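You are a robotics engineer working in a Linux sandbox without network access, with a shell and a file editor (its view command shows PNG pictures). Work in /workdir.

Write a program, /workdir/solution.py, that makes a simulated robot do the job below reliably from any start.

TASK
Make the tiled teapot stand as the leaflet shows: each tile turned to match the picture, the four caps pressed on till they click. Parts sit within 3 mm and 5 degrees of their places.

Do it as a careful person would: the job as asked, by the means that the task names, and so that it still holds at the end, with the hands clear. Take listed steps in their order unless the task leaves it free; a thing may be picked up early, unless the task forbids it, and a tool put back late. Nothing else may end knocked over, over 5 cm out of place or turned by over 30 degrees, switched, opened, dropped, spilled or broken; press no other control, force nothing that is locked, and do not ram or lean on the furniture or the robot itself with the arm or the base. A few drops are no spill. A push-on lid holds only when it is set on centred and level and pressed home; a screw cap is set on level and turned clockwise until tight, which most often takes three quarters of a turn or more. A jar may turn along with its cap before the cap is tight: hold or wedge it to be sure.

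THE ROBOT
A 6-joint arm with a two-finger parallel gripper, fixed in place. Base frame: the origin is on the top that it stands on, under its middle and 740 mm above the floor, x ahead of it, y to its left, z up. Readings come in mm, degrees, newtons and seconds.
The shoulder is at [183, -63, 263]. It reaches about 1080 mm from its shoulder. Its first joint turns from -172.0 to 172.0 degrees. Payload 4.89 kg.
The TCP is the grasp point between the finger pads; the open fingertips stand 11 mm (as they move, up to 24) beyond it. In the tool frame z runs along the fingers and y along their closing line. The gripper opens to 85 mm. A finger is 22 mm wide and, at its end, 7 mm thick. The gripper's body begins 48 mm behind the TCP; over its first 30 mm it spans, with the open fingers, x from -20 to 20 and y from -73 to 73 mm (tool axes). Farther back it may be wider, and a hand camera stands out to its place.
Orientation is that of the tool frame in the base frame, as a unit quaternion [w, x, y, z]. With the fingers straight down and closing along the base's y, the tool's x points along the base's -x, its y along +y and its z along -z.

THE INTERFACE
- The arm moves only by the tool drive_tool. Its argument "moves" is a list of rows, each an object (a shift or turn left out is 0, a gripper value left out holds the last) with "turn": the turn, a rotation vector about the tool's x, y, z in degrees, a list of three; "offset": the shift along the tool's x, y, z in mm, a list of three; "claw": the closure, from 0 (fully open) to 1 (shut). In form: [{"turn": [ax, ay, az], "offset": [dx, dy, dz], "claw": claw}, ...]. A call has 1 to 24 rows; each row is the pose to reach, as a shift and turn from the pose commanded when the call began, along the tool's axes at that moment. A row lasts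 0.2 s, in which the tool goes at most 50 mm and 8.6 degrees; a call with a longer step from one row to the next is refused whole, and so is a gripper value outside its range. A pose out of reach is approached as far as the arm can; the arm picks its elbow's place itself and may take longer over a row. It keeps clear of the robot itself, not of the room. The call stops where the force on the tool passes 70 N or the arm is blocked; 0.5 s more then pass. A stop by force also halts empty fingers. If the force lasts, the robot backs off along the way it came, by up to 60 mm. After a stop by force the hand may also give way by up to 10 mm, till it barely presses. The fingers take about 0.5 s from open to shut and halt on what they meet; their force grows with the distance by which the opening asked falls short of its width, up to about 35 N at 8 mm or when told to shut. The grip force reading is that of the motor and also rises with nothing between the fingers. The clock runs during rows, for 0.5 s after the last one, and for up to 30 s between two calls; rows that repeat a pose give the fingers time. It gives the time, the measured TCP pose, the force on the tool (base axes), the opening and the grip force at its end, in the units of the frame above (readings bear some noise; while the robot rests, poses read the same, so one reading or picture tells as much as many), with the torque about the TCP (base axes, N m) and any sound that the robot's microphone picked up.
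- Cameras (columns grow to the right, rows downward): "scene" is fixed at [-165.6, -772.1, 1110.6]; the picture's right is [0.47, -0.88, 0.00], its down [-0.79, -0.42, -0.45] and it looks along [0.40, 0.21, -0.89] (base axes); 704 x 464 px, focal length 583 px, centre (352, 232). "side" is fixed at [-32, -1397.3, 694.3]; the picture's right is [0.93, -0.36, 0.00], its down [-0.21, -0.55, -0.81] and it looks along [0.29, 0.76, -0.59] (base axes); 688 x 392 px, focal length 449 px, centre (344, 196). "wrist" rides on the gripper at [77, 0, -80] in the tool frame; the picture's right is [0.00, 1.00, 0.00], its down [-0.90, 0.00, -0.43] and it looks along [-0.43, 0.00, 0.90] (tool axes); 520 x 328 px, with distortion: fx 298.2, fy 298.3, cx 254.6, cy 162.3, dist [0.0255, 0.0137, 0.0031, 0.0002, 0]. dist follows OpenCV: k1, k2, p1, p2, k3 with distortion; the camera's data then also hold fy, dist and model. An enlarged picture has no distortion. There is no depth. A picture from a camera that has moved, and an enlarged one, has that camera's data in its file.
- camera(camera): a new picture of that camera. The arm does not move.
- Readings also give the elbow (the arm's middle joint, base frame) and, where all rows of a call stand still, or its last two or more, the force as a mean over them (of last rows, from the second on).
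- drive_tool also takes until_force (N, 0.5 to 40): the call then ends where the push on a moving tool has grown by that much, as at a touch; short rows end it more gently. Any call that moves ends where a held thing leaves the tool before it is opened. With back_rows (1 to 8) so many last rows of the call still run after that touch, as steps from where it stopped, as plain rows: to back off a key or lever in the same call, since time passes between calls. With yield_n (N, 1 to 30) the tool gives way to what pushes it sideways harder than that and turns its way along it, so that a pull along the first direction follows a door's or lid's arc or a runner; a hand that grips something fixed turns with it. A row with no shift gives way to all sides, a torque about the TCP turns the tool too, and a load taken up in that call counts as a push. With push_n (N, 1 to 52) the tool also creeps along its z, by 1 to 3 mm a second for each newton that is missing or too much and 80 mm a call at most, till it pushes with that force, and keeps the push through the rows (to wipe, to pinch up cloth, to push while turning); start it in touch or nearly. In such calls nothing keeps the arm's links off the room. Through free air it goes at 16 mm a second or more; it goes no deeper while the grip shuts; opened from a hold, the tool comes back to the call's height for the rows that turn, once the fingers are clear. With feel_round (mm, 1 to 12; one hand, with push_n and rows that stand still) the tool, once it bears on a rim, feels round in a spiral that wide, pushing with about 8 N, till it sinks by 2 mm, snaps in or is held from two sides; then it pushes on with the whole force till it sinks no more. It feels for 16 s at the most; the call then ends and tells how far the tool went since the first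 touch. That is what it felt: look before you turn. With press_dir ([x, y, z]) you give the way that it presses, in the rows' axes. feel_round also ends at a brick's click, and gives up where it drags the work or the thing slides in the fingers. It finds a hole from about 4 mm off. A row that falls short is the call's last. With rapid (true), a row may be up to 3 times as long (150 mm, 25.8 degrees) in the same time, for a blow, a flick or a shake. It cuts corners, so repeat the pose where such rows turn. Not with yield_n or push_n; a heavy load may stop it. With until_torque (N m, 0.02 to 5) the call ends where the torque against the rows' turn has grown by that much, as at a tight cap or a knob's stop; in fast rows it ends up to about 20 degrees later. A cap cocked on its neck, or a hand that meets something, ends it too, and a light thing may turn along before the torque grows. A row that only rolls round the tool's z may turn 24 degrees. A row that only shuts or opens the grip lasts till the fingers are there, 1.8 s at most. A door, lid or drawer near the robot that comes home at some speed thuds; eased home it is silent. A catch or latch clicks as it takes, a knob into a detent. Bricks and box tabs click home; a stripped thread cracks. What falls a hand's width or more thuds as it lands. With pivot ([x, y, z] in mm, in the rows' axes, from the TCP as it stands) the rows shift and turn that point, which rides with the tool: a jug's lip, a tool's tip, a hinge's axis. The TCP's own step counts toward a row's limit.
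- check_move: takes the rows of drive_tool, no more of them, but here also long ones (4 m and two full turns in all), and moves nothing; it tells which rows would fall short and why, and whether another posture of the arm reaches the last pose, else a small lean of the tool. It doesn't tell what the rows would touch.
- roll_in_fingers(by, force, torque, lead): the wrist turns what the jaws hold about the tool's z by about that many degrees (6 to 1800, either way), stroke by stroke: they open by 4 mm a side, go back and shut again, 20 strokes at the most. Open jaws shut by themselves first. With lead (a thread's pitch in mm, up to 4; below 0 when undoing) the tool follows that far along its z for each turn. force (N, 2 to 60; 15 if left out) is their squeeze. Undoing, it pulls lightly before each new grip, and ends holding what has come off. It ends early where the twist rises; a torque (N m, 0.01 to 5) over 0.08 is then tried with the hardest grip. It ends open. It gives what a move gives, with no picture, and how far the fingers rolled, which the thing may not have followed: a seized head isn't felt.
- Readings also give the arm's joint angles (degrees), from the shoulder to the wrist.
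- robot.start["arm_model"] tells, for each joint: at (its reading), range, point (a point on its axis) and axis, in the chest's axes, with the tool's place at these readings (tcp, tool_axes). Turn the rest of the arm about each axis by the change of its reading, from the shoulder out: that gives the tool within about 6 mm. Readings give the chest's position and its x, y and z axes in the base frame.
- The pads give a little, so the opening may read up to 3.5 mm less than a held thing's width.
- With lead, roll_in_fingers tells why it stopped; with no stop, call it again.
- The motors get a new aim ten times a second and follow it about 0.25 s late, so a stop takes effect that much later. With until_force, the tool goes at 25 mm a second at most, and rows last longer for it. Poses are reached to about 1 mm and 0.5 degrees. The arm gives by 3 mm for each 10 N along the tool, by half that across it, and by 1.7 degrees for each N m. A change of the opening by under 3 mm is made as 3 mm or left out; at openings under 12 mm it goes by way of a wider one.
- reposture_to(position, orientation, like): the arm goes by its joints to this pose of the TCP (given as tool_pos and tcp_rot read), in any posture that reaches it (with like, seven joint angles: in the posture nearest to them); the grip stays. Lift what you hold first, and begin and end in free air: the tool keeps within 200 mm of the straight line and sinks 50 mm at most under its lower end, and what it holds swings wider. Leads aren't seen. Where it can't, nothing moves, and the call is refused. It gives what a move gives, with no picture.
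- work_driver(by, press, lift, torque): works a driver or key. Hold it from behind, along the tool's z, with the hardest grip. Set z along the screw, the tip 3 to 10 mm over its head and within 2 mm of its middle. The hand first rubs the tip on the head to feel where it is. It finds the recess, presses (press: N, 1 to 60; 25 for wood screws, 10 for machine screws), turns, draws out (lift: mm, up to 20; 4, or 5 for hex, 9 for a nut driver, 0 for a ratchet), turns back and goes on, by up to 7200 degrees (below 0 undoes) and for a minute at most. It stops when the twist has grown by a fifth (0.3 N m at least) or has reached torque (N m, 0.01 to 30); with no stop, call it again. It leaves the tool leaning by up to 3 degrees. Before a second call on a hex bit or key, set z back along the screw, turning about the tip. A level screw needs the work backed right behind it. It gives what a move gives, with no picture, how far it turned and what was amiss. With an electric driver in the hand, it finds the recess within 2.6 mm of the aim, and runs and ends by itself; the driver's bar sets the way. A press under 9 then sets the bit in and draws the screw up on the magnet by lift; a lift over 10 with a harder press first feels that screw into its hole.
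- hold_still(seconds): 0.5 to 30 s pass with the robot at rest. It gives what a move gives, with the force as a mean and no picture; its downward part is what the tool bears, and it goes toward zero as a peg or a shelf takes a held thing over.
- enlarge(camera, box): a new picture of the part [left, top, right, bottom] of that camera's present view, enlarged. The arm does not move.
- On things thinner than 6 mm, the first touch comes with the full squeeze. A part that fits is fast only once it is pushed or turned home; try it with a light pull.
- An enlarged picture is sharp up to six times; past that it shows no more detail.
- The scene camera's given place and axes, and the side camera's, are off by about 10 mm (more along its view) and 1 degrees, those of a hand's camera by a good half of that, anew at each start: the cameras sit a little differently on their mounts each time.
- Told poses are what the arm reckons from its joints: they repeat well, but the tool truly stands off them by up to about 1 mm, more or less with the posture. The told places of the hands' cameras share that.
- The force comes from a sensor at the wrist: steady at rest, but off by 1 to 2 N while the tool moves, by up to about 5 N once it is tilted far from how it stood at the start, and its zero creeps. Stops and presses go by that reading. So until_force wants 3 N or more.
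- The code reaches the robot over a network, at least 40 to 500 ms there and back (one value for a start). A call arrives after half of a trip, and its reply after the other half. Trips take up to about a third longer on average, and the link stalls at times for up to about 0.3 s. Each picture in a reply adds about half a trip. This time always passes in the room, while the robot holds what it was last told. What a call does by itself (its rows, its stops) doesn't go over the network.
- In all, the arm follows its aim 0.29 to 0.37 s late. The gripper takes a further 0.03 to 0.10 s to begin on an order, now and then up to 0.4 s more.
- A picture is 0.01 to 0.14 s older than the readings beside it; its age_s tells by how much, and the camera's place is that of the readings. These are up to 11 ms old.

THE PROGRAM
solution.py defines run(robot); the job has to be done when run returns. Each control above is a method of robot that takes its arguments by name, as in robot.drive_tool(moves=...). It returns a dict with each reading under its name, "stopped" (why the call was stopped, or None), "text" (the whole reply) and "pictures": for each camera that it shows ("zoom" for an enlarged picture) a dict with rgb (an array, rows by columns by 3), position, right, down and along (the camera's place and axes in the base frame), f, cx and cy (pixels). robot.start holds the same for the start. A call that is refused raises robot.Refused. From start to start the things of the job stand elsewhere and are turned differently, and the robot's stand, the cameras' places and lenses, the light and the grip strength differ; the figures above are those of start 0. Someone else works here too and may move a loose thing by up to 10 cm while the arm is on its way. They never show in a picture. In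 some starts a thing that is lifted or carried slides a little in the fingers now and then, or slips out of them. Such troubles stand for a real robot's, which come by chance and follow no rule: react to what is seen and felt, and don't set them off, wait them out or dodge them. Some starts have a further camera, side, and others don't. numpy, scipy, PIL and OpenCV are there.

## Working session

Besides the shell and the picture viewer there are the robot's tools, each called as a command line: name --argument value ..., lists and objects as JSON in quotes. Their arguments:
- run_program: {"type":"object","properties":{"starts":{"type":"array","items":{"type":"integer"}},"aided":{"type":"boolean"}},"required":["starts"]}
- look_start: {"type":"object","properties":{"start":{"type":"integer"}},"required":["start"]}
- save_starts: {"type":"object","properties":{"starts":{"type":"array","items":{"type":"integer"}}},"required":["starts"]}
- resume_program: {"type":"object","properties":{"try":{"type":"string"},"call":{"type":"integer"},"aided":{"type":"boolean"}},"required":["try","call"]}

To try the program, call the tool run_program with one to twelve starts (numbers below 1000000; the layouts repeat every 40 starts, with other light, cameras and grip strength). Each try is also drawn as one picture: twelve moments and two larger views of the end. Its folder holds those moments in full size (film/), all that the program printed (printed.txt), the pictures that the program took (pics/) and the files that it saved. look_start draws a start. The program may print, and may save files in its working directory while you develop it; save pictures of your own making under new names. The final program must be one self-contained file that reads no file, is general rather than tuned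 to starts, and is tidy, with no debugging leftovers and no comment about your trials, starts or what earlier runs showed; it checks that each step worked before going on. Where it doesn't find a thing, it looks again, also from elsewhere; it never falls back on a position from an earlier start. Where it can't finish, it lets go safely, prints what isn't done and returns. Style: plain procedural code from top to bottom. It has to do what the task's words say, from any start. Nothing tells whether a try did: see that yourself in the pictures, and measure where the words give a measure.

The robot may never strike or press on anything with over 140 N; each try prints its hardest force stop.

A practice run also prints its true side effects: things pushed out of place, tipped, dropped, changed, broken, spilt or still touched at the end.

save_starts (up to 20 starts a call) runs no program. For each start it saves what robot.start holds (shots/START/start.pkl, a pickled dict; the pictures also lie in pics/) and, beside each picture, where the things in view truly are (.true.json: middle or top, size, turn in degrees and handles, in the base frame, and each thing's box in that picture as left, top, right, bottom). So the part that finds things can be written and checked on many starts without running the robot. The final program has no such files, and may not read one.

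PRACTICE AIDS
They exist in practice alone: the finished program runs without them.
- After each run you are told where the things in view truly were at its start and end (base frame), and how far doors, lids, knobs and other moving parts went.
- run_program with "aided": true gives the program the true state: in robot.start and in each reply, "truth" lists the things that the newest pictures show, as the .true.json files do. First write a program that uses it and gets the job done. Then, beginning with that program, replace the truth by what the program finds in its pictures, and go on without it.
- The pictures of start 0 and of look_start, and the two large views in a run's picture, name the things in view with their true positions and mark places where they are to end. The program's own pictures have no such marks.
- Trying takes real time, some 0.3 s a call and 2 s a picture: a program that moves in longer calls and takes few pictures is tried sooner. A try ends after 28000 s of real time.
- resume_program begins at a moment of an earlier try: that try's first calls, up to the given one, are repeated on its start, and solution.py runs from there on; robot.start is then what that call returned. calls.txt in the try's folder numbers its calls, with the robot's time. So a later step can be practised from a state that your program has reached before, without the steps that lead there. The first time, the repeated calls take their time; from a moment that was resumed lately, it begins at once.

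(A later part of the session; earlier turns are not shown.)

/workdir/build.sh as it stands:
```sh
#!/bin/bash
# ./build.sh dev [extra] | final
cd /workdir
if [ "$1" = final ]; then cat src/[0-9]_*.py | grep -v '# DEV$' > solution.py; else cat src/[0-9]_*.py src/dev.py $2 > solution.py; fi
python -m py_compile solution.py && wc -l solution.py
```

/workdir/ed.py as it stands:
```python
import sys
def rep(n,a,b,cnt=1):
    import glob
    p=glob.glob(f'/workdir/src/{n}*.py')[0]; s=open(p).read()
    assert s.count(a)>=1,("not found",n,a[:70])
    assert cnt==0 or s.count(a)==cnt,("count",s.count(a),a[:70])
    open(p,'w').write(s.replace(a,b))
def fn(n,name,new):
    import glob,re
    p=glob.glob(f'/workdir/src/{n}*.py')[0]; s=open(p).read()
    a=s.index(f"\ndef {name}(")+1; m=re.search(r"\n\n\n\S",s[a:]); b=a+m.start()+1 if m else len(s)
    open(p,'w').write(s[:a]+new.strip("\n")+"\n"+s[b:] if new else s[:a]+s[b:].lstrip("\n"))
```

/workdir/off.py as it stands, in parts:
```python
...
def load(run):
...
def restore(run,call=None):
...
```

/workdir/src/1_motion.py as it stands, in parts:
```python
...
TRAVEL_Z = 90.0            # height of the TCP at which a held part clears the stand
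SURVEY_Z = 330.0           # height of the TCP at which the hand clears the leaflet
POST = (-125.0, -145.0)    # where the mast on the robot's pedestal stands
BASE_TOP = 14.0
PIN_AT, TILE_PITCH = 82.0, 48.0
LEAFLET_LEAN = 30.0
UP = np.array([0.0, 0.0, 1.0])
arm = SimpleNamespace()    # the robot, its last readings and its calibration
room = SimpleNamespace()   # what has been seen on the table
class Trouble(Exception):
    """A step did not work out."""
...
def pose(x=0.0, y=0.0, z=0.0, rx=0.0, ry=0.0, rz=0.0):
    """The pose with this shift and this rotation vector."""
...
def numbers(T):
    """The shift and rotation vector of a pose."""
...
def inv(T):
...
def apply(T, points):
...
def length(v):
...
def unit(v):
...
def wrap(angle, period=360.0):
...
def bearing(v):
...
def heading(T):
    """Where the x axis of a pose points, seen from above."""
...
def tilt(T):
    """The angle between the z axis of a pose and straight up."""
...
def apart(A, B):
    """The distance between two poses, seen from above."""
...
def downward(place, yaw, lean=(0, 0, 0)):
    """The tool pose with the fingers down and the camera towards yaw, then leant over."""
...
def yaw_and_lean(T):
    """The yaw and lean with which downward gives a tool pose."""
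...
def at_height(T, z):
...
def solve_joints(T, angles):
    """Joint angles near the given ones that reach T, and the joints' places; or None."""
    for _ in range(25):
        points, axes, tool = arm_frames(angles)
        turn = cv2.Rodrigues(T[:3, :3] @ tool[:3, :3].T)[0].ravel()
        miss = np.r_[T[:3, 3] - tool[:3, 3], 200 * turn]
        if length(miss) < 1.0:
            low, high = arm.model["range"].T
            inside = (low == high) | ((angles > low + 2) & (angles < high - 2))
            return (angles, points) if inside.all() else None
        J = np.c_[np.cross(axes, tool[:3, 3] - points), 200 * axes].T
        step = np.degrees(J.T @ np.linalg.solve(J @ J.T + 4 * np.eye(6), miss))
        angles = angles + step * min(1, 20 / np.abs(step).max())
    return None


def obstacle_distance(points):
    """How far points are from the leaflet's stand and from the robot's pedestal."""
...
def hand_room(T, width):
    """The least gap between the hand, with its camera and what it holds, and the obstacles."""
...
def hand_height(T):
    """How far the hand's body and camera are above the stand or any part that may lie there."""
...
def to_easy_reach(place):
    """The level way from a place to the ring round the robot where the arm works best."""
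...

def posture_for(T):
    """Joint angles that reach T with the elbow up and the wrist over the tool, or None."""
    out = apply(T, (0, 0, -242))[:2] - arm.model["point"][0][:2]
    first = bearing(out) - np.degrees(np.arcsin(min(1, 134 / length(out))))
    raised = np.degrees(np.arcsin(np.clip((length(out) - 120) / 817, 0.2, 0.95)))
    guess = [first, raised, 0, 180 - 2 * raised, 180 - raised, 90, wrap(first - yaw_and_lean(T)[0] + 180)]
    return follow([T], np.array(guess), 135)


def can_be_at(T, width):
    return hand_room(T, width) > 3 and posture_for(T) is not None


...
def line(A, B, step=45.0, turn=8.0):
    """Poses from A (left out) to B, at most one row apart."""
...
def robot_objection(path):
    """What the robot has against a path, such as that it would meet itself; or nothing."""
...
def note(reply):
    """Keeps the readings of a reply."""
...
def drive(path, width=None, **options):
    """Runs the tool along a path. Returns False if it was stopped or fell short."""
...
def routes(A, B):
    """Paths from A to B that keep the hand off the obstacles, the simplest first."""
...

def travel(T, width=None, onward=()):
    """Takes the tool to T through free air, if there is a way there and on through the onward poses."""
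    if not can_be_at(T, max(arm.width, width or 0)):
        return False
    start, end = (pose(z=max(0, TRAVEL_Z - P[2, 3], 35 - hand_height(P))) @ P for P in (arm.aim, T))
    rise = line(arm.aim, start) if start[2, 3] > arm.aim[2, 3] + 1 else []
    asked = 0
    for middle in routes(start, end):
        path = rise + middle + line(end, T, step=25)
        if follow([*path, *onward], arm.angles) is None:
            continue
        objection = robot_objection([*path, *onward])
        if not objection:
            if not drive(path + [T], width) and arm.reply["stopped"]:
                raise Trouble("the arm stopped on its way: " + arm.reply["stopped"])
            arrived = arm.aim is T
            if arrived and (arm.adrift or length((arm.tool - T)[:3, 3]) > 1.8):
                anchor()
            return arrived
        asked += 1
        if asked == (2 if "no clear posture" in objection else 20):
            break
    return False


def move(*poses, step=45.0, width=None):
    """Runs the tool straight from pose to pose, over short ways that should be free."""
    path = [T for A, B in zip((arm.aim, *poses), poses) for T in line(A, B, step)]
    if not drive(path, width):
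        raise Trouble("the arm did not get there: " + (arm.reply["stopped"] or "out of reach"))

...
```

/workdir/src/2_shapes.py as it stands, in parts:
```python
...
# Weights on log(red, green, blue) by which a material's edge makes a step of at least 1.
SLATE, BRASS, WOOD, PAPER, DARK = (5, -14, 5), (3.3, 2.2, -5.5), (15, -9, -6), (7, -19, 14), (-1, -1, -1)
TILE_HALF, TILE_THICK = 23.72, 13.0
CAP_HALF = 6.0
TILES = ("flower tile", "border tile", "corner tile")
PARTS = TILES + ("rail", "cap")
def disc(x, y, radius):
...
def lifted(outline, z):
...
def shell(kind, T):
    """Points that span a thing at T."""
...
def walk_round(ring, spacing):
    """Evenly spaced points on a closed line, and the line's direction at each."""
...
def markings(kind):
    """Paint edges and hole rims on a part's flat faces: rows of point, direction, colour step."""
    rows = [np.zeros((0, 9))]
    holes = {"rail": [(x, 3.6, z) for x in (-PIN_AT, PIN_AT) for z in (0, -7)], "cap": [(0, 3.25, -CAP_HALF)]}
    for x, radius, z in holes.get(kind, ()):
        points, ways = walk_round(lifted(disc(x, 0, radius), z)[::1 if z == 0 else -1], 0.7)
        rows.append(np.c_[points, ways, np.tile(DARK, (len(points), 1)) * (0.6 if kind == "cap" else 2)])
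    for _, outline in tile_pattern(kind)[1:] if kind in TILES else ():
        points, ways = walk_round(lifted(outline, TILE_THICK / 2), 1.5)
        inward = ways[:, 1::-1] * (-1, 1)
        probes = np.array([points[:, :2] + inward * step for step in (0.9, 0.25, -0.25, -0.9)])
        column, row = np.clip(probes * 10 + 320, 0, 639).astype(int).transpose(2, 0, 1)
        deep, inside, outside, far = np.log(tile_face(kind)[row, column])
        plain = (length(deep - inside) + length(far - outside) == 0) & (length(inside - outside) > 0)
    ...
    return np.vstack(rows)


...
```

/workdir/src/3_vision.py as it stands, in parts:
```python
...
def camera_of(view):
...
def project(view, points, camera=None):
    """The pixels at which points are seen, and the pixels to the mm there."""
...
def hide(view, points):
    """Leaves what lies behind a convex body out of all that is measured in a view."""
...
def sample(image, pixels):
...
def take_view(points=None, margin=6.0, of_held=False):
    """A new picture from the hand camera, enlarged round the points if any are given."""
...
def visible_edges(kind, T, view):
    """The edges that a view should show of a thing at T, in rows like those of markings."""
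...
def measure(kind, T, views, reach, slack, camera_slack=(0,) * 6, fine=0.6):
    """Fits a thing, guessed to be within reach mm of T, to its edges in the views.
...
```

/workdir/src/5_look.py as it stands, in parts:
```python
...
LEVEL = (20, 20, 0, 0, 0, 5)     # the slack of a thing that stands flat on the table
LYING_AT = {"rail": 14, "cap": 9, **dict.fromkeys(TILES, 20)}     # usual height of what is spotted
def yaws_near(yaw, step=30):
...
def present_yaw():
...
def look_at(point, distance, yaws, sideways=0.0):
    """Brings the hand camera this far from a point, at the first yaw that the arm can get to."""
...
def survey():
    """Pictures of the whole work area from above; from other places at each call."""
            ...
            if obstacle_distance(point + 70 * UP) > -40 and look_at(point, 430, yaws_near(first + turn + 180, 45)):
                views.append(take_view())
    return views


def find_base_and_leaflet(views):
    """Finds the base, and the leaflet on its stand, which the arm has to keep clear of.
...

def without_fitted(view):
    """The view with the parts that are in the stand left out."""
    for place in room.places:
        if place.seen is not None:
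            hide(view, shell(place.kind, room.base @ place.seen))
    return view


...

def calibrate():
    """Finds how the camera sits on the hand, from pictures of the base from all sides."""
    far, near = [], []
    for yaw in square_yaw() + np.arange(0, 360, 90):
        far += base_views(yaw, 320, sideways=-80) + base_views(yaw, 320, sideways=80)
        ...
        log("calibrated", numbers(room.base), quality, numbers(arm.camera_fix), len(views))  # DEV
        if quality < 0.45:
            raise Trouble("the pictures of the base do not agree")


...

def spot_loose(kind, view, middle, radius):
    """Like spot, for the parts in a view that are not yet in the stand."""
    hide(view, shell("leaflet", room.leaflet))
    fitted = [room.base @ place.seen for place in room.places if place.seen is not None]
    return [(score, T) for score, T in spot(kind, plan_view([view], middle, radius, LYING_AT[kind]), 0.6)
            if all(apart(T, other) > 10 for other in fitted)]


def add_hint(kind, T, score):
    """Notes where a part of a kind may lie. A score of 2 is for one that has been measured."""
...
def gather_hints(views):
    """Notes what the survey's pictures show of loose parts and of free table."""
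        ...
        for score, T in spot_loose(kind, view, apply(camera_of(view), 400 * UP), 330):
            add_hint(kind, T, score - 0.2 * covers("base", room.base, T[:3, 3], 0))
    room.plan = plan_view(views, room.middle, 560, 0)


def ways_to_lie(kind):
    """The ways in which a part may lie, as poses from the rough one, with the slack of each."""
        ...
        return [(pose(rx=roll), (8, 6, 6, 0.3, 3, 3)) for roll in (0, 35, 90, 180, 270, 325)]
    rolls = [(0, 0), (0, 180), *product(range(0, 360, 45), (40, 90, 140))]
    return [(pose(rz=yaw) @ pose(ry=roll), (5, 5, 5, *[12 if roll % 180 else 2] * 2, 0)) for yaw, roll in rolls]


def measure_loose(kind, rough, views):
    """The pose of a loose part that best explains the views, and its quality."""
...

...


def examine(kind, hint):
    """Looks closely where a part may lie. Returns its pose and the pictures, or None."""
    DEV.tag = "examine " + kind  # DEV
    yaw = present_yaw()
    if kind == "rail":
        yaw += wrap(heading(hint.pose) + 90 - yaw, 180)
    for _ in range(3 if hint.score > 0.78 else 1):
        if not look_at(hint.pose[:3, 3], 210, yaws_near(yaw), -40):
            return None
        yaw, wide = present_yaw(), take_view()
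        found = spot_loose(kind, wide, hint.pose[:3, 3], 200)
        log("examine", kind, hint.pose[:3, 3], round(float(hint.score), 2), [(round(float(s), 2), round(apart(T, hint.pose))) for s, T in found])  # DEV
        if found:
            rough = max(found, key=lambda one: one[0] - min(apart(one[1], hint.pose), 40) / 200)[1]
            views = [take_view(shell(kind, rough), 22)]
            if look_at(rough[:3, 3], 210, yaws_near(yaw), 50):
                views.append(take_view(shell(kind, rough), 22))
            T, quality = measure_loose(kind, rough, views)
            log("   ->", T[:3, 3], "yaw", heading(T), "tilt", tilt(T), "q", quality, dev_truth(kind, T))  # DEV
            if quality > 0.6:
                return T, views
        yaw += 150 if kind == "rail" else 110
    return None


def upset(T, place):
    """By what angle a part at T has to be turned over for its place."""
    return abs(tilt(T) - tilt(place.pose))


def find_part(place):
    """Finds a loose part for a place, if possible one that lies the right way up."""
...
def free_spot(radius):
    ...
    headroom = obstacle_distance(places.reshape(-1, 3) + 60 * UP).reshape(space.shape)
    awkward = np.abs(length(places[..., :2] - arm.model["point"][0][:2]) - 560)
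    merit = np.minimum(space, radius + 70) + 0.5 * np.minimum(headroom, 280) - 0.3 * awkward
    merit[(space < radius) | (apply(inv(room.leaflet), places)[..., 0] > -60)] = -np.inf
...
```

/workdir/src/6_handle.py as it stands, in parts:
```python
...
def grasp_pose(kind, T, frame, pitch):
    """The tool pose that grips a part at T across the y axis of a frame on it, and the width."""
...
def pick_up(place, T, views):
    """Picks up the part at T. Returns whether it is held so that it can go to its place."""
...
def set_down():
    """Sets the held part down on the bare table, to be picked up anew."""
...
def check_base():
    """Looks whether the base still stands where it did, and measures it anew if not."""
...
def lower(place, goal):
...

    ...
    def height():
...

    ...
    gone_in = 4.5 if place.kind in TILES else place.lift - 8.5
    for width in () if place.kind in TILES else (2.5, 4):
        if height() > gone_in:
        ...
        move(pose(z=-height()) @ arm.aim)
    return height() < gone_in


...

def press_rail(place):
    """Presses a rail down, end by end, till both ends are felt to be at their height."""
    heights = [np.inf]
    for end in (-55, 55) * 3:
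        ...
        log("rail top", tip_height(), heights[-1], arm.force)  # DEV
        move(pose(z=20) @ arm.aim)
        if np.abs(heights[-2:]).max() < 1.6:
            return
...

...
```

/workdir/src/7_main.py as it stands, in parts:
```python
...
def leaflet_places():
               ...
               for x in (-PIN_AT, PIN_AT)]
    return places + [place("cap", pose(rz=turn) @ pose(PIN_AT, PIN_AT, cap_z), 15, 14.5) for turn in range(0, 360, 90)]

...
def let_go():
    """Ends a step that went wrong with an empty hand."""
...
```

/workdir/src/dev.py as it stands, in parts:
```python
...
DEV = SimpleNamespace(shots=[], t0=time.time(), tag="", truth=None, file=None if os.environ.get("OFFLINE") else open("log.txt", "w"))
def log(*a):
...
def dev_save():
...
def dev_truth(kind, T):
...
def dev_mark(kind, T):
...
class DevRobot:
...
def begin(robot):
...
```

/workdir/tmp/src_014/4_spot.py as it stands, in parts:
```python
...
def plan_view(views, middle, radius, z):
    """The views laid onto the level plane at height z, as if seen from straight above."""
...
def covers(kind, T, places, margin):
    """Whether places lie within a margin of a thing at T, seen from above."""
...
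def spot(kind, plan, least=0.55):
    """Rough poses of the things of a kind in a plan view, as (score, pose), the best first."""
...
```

```bash
cd /workdir && python - <<'E'
from ed import *
rep(1,'POST = (-125.0, -145.0)','POST = (-110.0, -135.0)')
rep(1,'BASE_TOP = 14.0\n','BASE_TOP, BOARD_TOP = 14.0, 9.0\n')
rep(1,'''that reach T, and the joints' places; or None."""''','''that reach T, with the joints' places and axes; or None."""''')
rep(1,'return (angles, points) if inside','return (angles, points, axes) if inside')
fn(1,'follow','''def arm_room(path, angles):
    """The least gap that the arm's links keep, also from each other, on a path from these joint angles."""
    least = np.inf
    for T in path:
        solved = solve_joints(T, angles)
        if solved is None or least < -15:
            return -np.inf
        angles, points, axes = solved
        shoulder, elbow, wrist1, wrist2 = points[2:6]
        thick = np.r_[np.linspace(shoulder, elbow + 131 * axes[1], 10), [elbow + 20 * axes[1], elbow + 75 * axes[1]]]
        thin = np.r_[np.linspace(elbow, wrist1, 16), np.linspace(wrist1 - 20 * axes[1], wrist2, 5)]
        least = min(least, obstacle_distance(thick).min() - 62, obstacle_distance(thin).min() - 44,
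                    thin[:, 2].min() - 85, length(thin[:, :2] - POST).min() - 130, 7 * (158.7 - angles[3]))
    return least
''')
fn(1,'posture_for','''def usual_angles(T):
    """Rough joint angles that reach T with the elbow up and the wrist over the tool."""
    out = apply(T, (0, 0, -242))[:2] - arm.model["point"][0][:2]
    first = bearing(out) - np.degrees(np.arcsin(min(1, 134 / length(out))))
    raised = np.degrees(np.arcsin(np.clip((length(out) - 120) / 817, 0.2, 0.95)))
    return np.array([first, raised, 0, 180 - 2 * raised, 180 - raised, 90, wrap(first - yaw_and_lean(T)[0] + 180)])
''')
rep(1,'hand_room(T, width) > 3 and posture_for(T) is not None','hand_room(T, width) > 3 and arm_room([T], usual_angles(T)) > 12')
fn(1,'anchor','''def reposture(T):
    """Takes the tool by the joints to a pose nearby, in free air. This also gives the robot its aim anew."""
    log("anchor", numbers(inv(T) @ arm.tool))  # DEV
    x, y, z, w = Rotation.from_matrix(T[:3, :3]).as_quat().tolist()
    try:
        note(arm.robot.reposture_to(position=T[:3, 3].tolist(), orientation=[w, x, y, z], like=arm.angles.tolist()))
        arm.aim, arm.adrift = T, False
    except arm.robot.Refused:
        log("REPOSTURE refused")  # DEV
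        arm.aim = arm.tool
        move(T, T)
''')
fn(1,'travel','''def travel(T, width=None, onward=()):
    """Takes the tool to T through free air, if there is a way there and on through the onward poses."""
    start, end = (pose(z=max(0, TRAVEL_Z - P[2, 3], 35 - hand_height(P))) @ P for P in (arm.aim, T))
    rise = line(arm.aim, start) if start[2, 3] > arm.aim[2, 3] + 1 else []
    descent = line(end, T, step=25)
    gap = arm_room([end, *descent, *onward], usual_angles(end))
    if gap < 12 or hand_room(T, max(arm.width, width or 0)) < 3:
        return False
    need, asked = min(40, gap, arm_room([arm.aim, *rise], arm.angles)) - 6, 0
    for middle in routes(start, end):
        path = rise + middle + descent
        if arm_room([*path, *onward], arm.angles) <= need:
            continue
        objection = robot_objection([*path, *onward])
        if not objection:
            if not drive(path + [T], width) and arm.reply["stopped"]:
                raise Trouble("the arm stopped on its way: " + arm.reply["stopped"])
            arrived = arm.aim is T
            if arrived and (arm.adrift or length((arm.tool - T)[:3, 3]) > 1.8):
                reposture(T)
            return arrived
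        asked += 1
        if "(row 1:" in objection and (rise or asked > 10):
            place = arm.aim[:3, 3]
            reposture(downward(place + 40 * unit(to_easy_reach(place)) + 70 * UP, yaw_and_lean(arm.aim)[0]))
            raise Trouble("the arm was in its own way")
        if asked == (2 if "no clear posture" in objection else 14):
            break
    return False
''')
# vision
rep(2,'''    holes = {"rail": [(x, 3.6, z) for x in (-PIN_AT, PIN_AT) for z in (0, -7)], "cap": [(0, 3.25, -CAP_HALF)]}
    for x, radius, z in holes.get(kind, ()):
        points, ways = walk_round(lifted(disc(x, 0, radius), z)[::1 if z == 0 else -1], 0.7)
        rows.append(np.c_[points, ways, np.tile(DARK, (len(points), 1)) * (0.6 if kind == "cap" else 2)])
''','''    for x, z in product((-PIN_AT, PIN_AT), (0, -7)) if kind == "rail" else ():
        points, ways = walk_round(lifted(disc(x, 0, 3.6), z)[::1 if z == 0 else -1], 0.7)
        rows.append(np.c_[points, ways, np.tile(DARK, (len(points), 1))])
''')
rep(2,'(7, -19, 14), (-1, -1, -1)','(7, -19, 14), (-2, -2, -2)')
rep(5,'''                views.append(take_view())
    return views''','''                views.append(take_view())
    if not views:
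        raise Trouble("the hand camera cannot be brought over the table")
    return views''')
rep(5,'''    far, near = [], []
''','''    far, near, old_fix = [], [], arm.camera_fix
''')
rep(5,'''        if quality < 0.45:
''','''        if quality < 0.55:
            arm.camera_fix = old_fix
''')
rep(7,'''        calibrate()
''','''        calibrate()
        room.leaflet = measure("leaflet", room.leaflet, views, 16, LEVEL, fine=8)[0]
''')
rep(5,'''def without_fitted(view):
    """The view with the parts that are in the stand left out."""
    for place in room.places:
        if place.seen is not None:
''','''def without_fitted(view, kinds=PARTS):
    """The view with the parts of these kinds that are in the stand left out."""
    view = SimpleNamespace(**{**vars(view), "clear": view.clear.copy()})
    for place in room.places:
        if place.seen is not None and place.kind in kinds:
''')
fn(5,'spot_loose','''def spot_loose(kind, view, middle, radius):
    """Like spot, for the parts in a view that are not yet fitted."""
    view = without_fitted(view, TILES if kind in TILES else [kind])
    hide(view, shell("leaflet", room.leaflet))
    doubt = 0.3 if kind == "cap" else 0     # the stand's pins and yellow paint look like caps
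    return [(score - doubt * covers("base", room.base, T[:3, 3], 12), T)
            for score, T in spot(kind, plan_view([view], middle, radius, LYING_AT[kind]), 0.6)]
''')
rep(5,'score - 0.2 * covers("base", room.base, T[:3, 3], 0))','score)')
rep(5,'(40, 90, 140))]','(40, 90))]')
fn(5,'measure_loose','''def shows_bore(T, view):
    """Whether the end of a cap at T that should have the bore is flat, and even in colour but for its middle."""
    face, middle = (np.log(sample(view.rgb, project(view, apply(T, circles))[0]) + 10) for circles in np.split(
        np.array([lifted(disc(0, 0, radius), -CAP_HALF) for radius in (6.3, 5.5, 4.7, 3, 2.3, 1.5)]), 2))
    usual = np.median(face, axis=(0, 1))
    log("   bore", length(middle - usual).mean(), length(face - usual).mean())  # DEV
    return length(middle - usual).mean() > 3 * length(face - usual).mean()


def measure_cap(T, views):
    """Tells the ends of a cap apart, whose outline fits T. Returns its pose and the quality."""
    slack = (3, 3, 3, 3, 3, 0)
    if apply(inv(T), camera_of(views[0])[:3, 3])[2] > 0:
        T = measure("cap", T @ pose(rx=180), views, 2, slack)[0]
    if not any([shows_bore(T, view) for view in views]):
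        T = measure("cap", T @ pose(rx=180), views, 2, slack)[0]
    for ground in (0, BOARD_TOP):
        if abs(T[2, 2]) > 0.99 and abs(T[2, 3] - CAP_HALF - ground) < 3:
            level = pose(*T[:2, 3], ground + CAP_HALF, rx=180 * (T[2, 2] < 0))
            return measure("cap", level, views, 2, (3, 3, 0, 0, 0, 0))
    return measure("cap", T, views, 1, slack)


def measure_loose(kind, rough, views):
    """The pose of a loose part that best explains the views, and its quality."""
    def evidence(fit):
        return fit[1] * (sum(len(visible_edges(kind, fit[0], view)) for view in views) if kind == "rail" else 1)

    fits = [measure(kind, rough @ lie, views, 6, slack) for lie, slack in ways_to_lie(kind)]
    log("   lies", [(round(tilt(T)), round(float(q), 2), round(evidence((T, q)))) for T, q in sorted(fits, key=evidence)[::-1][:7]])  # DEV
    T, quality = max(fits, key=evidence)
    return measure_cap(T, views) if kind == "cap" else (T, quality)
''')
fn(5,'examine','''def examine(kind, hint):
    """Looks closely where a part may lie. Returns its pose and the pictures, or None."""
    DEV.tag = "examine " + kind  # DEV
    yaw = present_yaw()
    if kind == "rail":
        yaw += wrap(heading(hint.pose) + 90 - yaw, 180)
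    for _ in range(3 if hint.score > 0.78 else 1):
        if not look_at(hint.pose[:3, 3], 210, yaws_near(yaw), -40):
            return None
        yaw, wide = present_yaw(), take_view()
        found = spot_loose(kind, wide, hint.pose[:3, 3], 200)
        log("examine", kind, hint.pose[:3, 3], round(float(hint.score), 2), [(round(float(s), 2), round(apart(T, hint.pose))) for s, T in found][:5])  # DEV
        if found:
            rough = max(found, key=lambda one: one[0] - min(apart(one[1], hint.pose), 40) / 200)[1]
            views = [take_view(shell(kind, rough), 22)]
            if look_at(rough[:3, 3], 210, yaws_near(yaw), 50):
                views.append(take_view(shell(kind, rough), 22))
            T, quality = measure_loose(kind, rough, views)
            log("   ->", T[:3, 3], "yaw", heading(T), "tilt", tilt(T), "q", quality, dev_truth(kind, T)); dev_mark(kind, T); DEV.shots[-1]["rough"] = rough, len(views)  # DEV
            end_on = kind != "cap" or abs(unit(apply(inv(T), camera_of(wide)[:3, 3]))[2]) > 0.35
            if quality > 0.6 and end_on:
                for score, other in found:
                    if other is not rough and apart(other, hint.pose) < 14:
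                        add_hint(kind, other, score)
                return T, views
            if quality > 0.6:
                yaw = bearing(T[:2, 2] * np.sign(T[2, 2]))
                continue
        yaw += 150 if kind == "rail" else 110
    return None
''')
rep(5,'''    awkward = np.abs(length(places[..., :2] - arm.model["point"][0][:2]) - 560)
''','''    awkward = np.abs(length(places[..., :2] - arm.model["point"][0][:2]) - 600) + length(places - room.middle) / 3
''')
# handle
rep(6,'else (2.5, 4):','else (1.5, 3):')
rep(6,'''    return height() < gone_in
''','''    return height() < gone_in and apart(arm.tool @ arm.held.grip, goal) < 6
''')
rep(7,'15, 14.5) for turn','15, 15.5) for turn')
rep(6,'''        move(pose(z=20) @ arm.aim)
        if np.abs''','''        if heights[-1] > 3:     # its shoulder bears on the rail below, and has to be rubbed off it
            way = -0.05 * end * (room.base @ place.pose)[:3, 0]
            move(pose(z=-3) @ arm.aim, pose(*way - 4 * UP) @ arm.aim, step=1)
        move(pose(z=20) @ arm.aim)
        if np.abs''')
rep(6,'''        press_rail(place)
''','''        press_rail(place)
        check_base()
''')
E
cat > src/x_exp.py <<'E'
def run(robot):
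    robot = DevRobot(robot); begin(robot)
    try:
        room.places = [p for p in room.places if p.kind == "cap"]
        for _ in range(2):
            try:
                views = survey(); find_base_and_leaflet(views); calibrate(); gather_hints(views); break
            except Trouble as t: log("TROUBLE", t)
        log("hints", [(h.pose[:2, 3].round(), round(float(h.score), 2)) for h in room.hints])
        odd = []
        for hint in sorted(room.hints, key=lambda h: -h.score)[:4]:
            f = examine("cap", hint)
            if f and tilt(f[0]) > 12: odd.append(f[0])
        for T in odd:
            room.hints = []; add_hint("cap", T, 2)
            try:
                for k in range(5):
                    T, views = find_part(room.places[0])
                    if tilt(T) < 5: log("UPRIGHT after", k); break
                    pick_up(room.places[0], T, views); set_down()
            except Trouble as t:
                log("TROUBLE", t); let_go()
    finally:
        dev_save()
E
./build.sh dev src/x_exp.py; cat > tmp/t.py <<'E'
import sys; sys.path.insert(0,'/workdir')
from off import *
V=load('015_start15')
for i,c in ((446,(672,-602)),(320,(598,-604)),(327,(571,-570)),(334,(575,-450)),(471,(677,-253))):
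    arm.camera_fix=V[i].fix
    T,q=measure_loose('cap',pose(*c,9),V[i:i+2]); print(T[:3,3],tilt(T),q)
for i in (245,248,272,303,309,312):
    arm.camera_fix=V[i].fix
    T,q=measure_loose('rail',pose(603,-222,14,rz=123),V[i:i+2]); print(T[:3,3],tilt(T),q)
restore('015_start8')
k='border tile'; Tt=pose(162.6,-919,15.5,rz=-179.1)
for turn,pitch in product((0,90,180,270),(0,10,-10)):
    g,w=grasp_pose(k,Tt,Tt@pose(rz=turn),pitch); print(turn,pitch,arm_room([g],usual_angles(g)),arm_room([at_height(g,90)],usual_angles(g)))
E
python tmp/t.py | cut -c1-150
```

```text
1604 solution.py
[   0|  0]    lies [(0, 0.88, 1), (180, 0.87, 1), (0, 0.87, 1), (1, 0.86, 1), (1, 0.86, 1), (0, 0.85, 1), (0, 0.84, 1)]
[   0|  0]    bore 1.15 0.09
[   0|  0]    bore 1.04 0.07
[ 671.74 -602.01    6.  ] 180.0 0.6408450704225352
[   0|  0]    lies [(1, 0.88, 1), (1, 0.8, 1), (1, 0.8, 1), (1, 0.8, 1), (1, 0.8, 1), (179, 0.8, 1), (1, 0.8, 1)]
[   0|  0]    bore 0.65 0.74
[   0|  0]    bore 0.45 0.54
[ 598.13 -604.22    6.  ] 0.0 0.7323943661971831
[   0|  0]    lies [(2, 0.93, 1), (2, 0.92, 1), (179, 0.92, 1), (1, 0.92, 1), (1, 0.91, 1), (121, 0.8, 1), (28, 0.73, 1)]
[   0|  0]    bore 0.77 0.43
[   0|  0]    bore 0.91 0.41
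[ 572.07 -571.04    6.  ] 0.0 0.8943661971830986
[   0|  0]    lies [(1, 0.9, 1), (0, 0.85, 1), (1, 0.85, 1), (1, 0.85, 1), (180, 0.84, 1), (0, 0.84, 1), (111, 0.65, 1)]
[   0|  0]    bore 0.65 0.55
[   0|  0]    bore 0.11 0.31
[ 575.82 -447.13   15.  ] 0.0 0.823943661971831
[   0|  0]    lies [(179, 0.89, 1), (1, 0.89, 1), (2, 0.89, 1), (1, 0.89, 1), (2, 0.89, 1), (2, 0.88, 1), (2, 0.88, 1)]
[   0|  0]    bore 0.92 0.5
[   0|  0]    bore 0.96 0.3
[ 675.91 -252.98    6.  ] 180.0 0.8309859154929577
[   0|  0]    lies [(90, 0.64, 346), (90, 0.12, 65), (179, 0.07, 43), (35, 0.07, 38), (35, 0.06, 35), (1, 0.06, 34)]
[ 602.71 -224.02   34.33] 90.18454316952187 0.6378986866791745
[   0|  0]    lies [(90, 0.14, 79), (178, 0.12, 71), (35, 0.06, 34), (35, 0.06, 34), (2, 0.05, 28), (90, 0.0, 0)]
[ 606.37 -220.53   23.76] 89.68199852661725 0.14285714285714285
[   0|  0]    lies [(90, 0.14, 76), (90, 0.11, 57), (35, 0.07, 39), (180, 0.06, 32), (2, 0.06, 32), (35, 0.05, 30)]
[ 606.38 -220.38   24.22] 89.7279114239588 0.13793103448275862
[   0|  0]    lies [(90, 0.72, 396), (35, 0.69, 394), (6, 0.66, 377), (90, 0.68, 376), (35, 0.65, 374), (176, 0.63, 363)]
[ 596.45 -225.71   30.76] 90.06361777641395 0.7242647058823529
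[   0|  0]    lies [(178, 0.56, 323), (90, 0.49, 251), (90, 0.11, 57), (35, 0.09, 49), (35, 0.07, 38), (3, 0.05, 30)]
[ 599.02 -225.02   25.31] 177.84113747743677 0.5612431444241316
[   0|  0]    lies [(178, 0.68, 426), (35, 0.58, 327), (90, 0.57, 295), (1, 0.46, 266), (35, 0.45, 259), (90, 0.38, 200)]
[ 598.98 -225.24   24.13] 178.11367833292837 0.6832504145936982
0 0 21.179454614424685 -inf
0 10 -inf -inf
0 -10 -8.439691315162825 26.997127138082988
90 0 -inf -inf
90 10 -inf -inf
90 -10 -inf -inf
180 0 21.126247227316895 -inf
180 10 -8.435170622195137 27.11759134321352
180 -10 -inf -inf
270 0 21.088832465306396 -inf
270 10 -inf -inf
270 -10 -7.337013618573835 21.7665146849195
```

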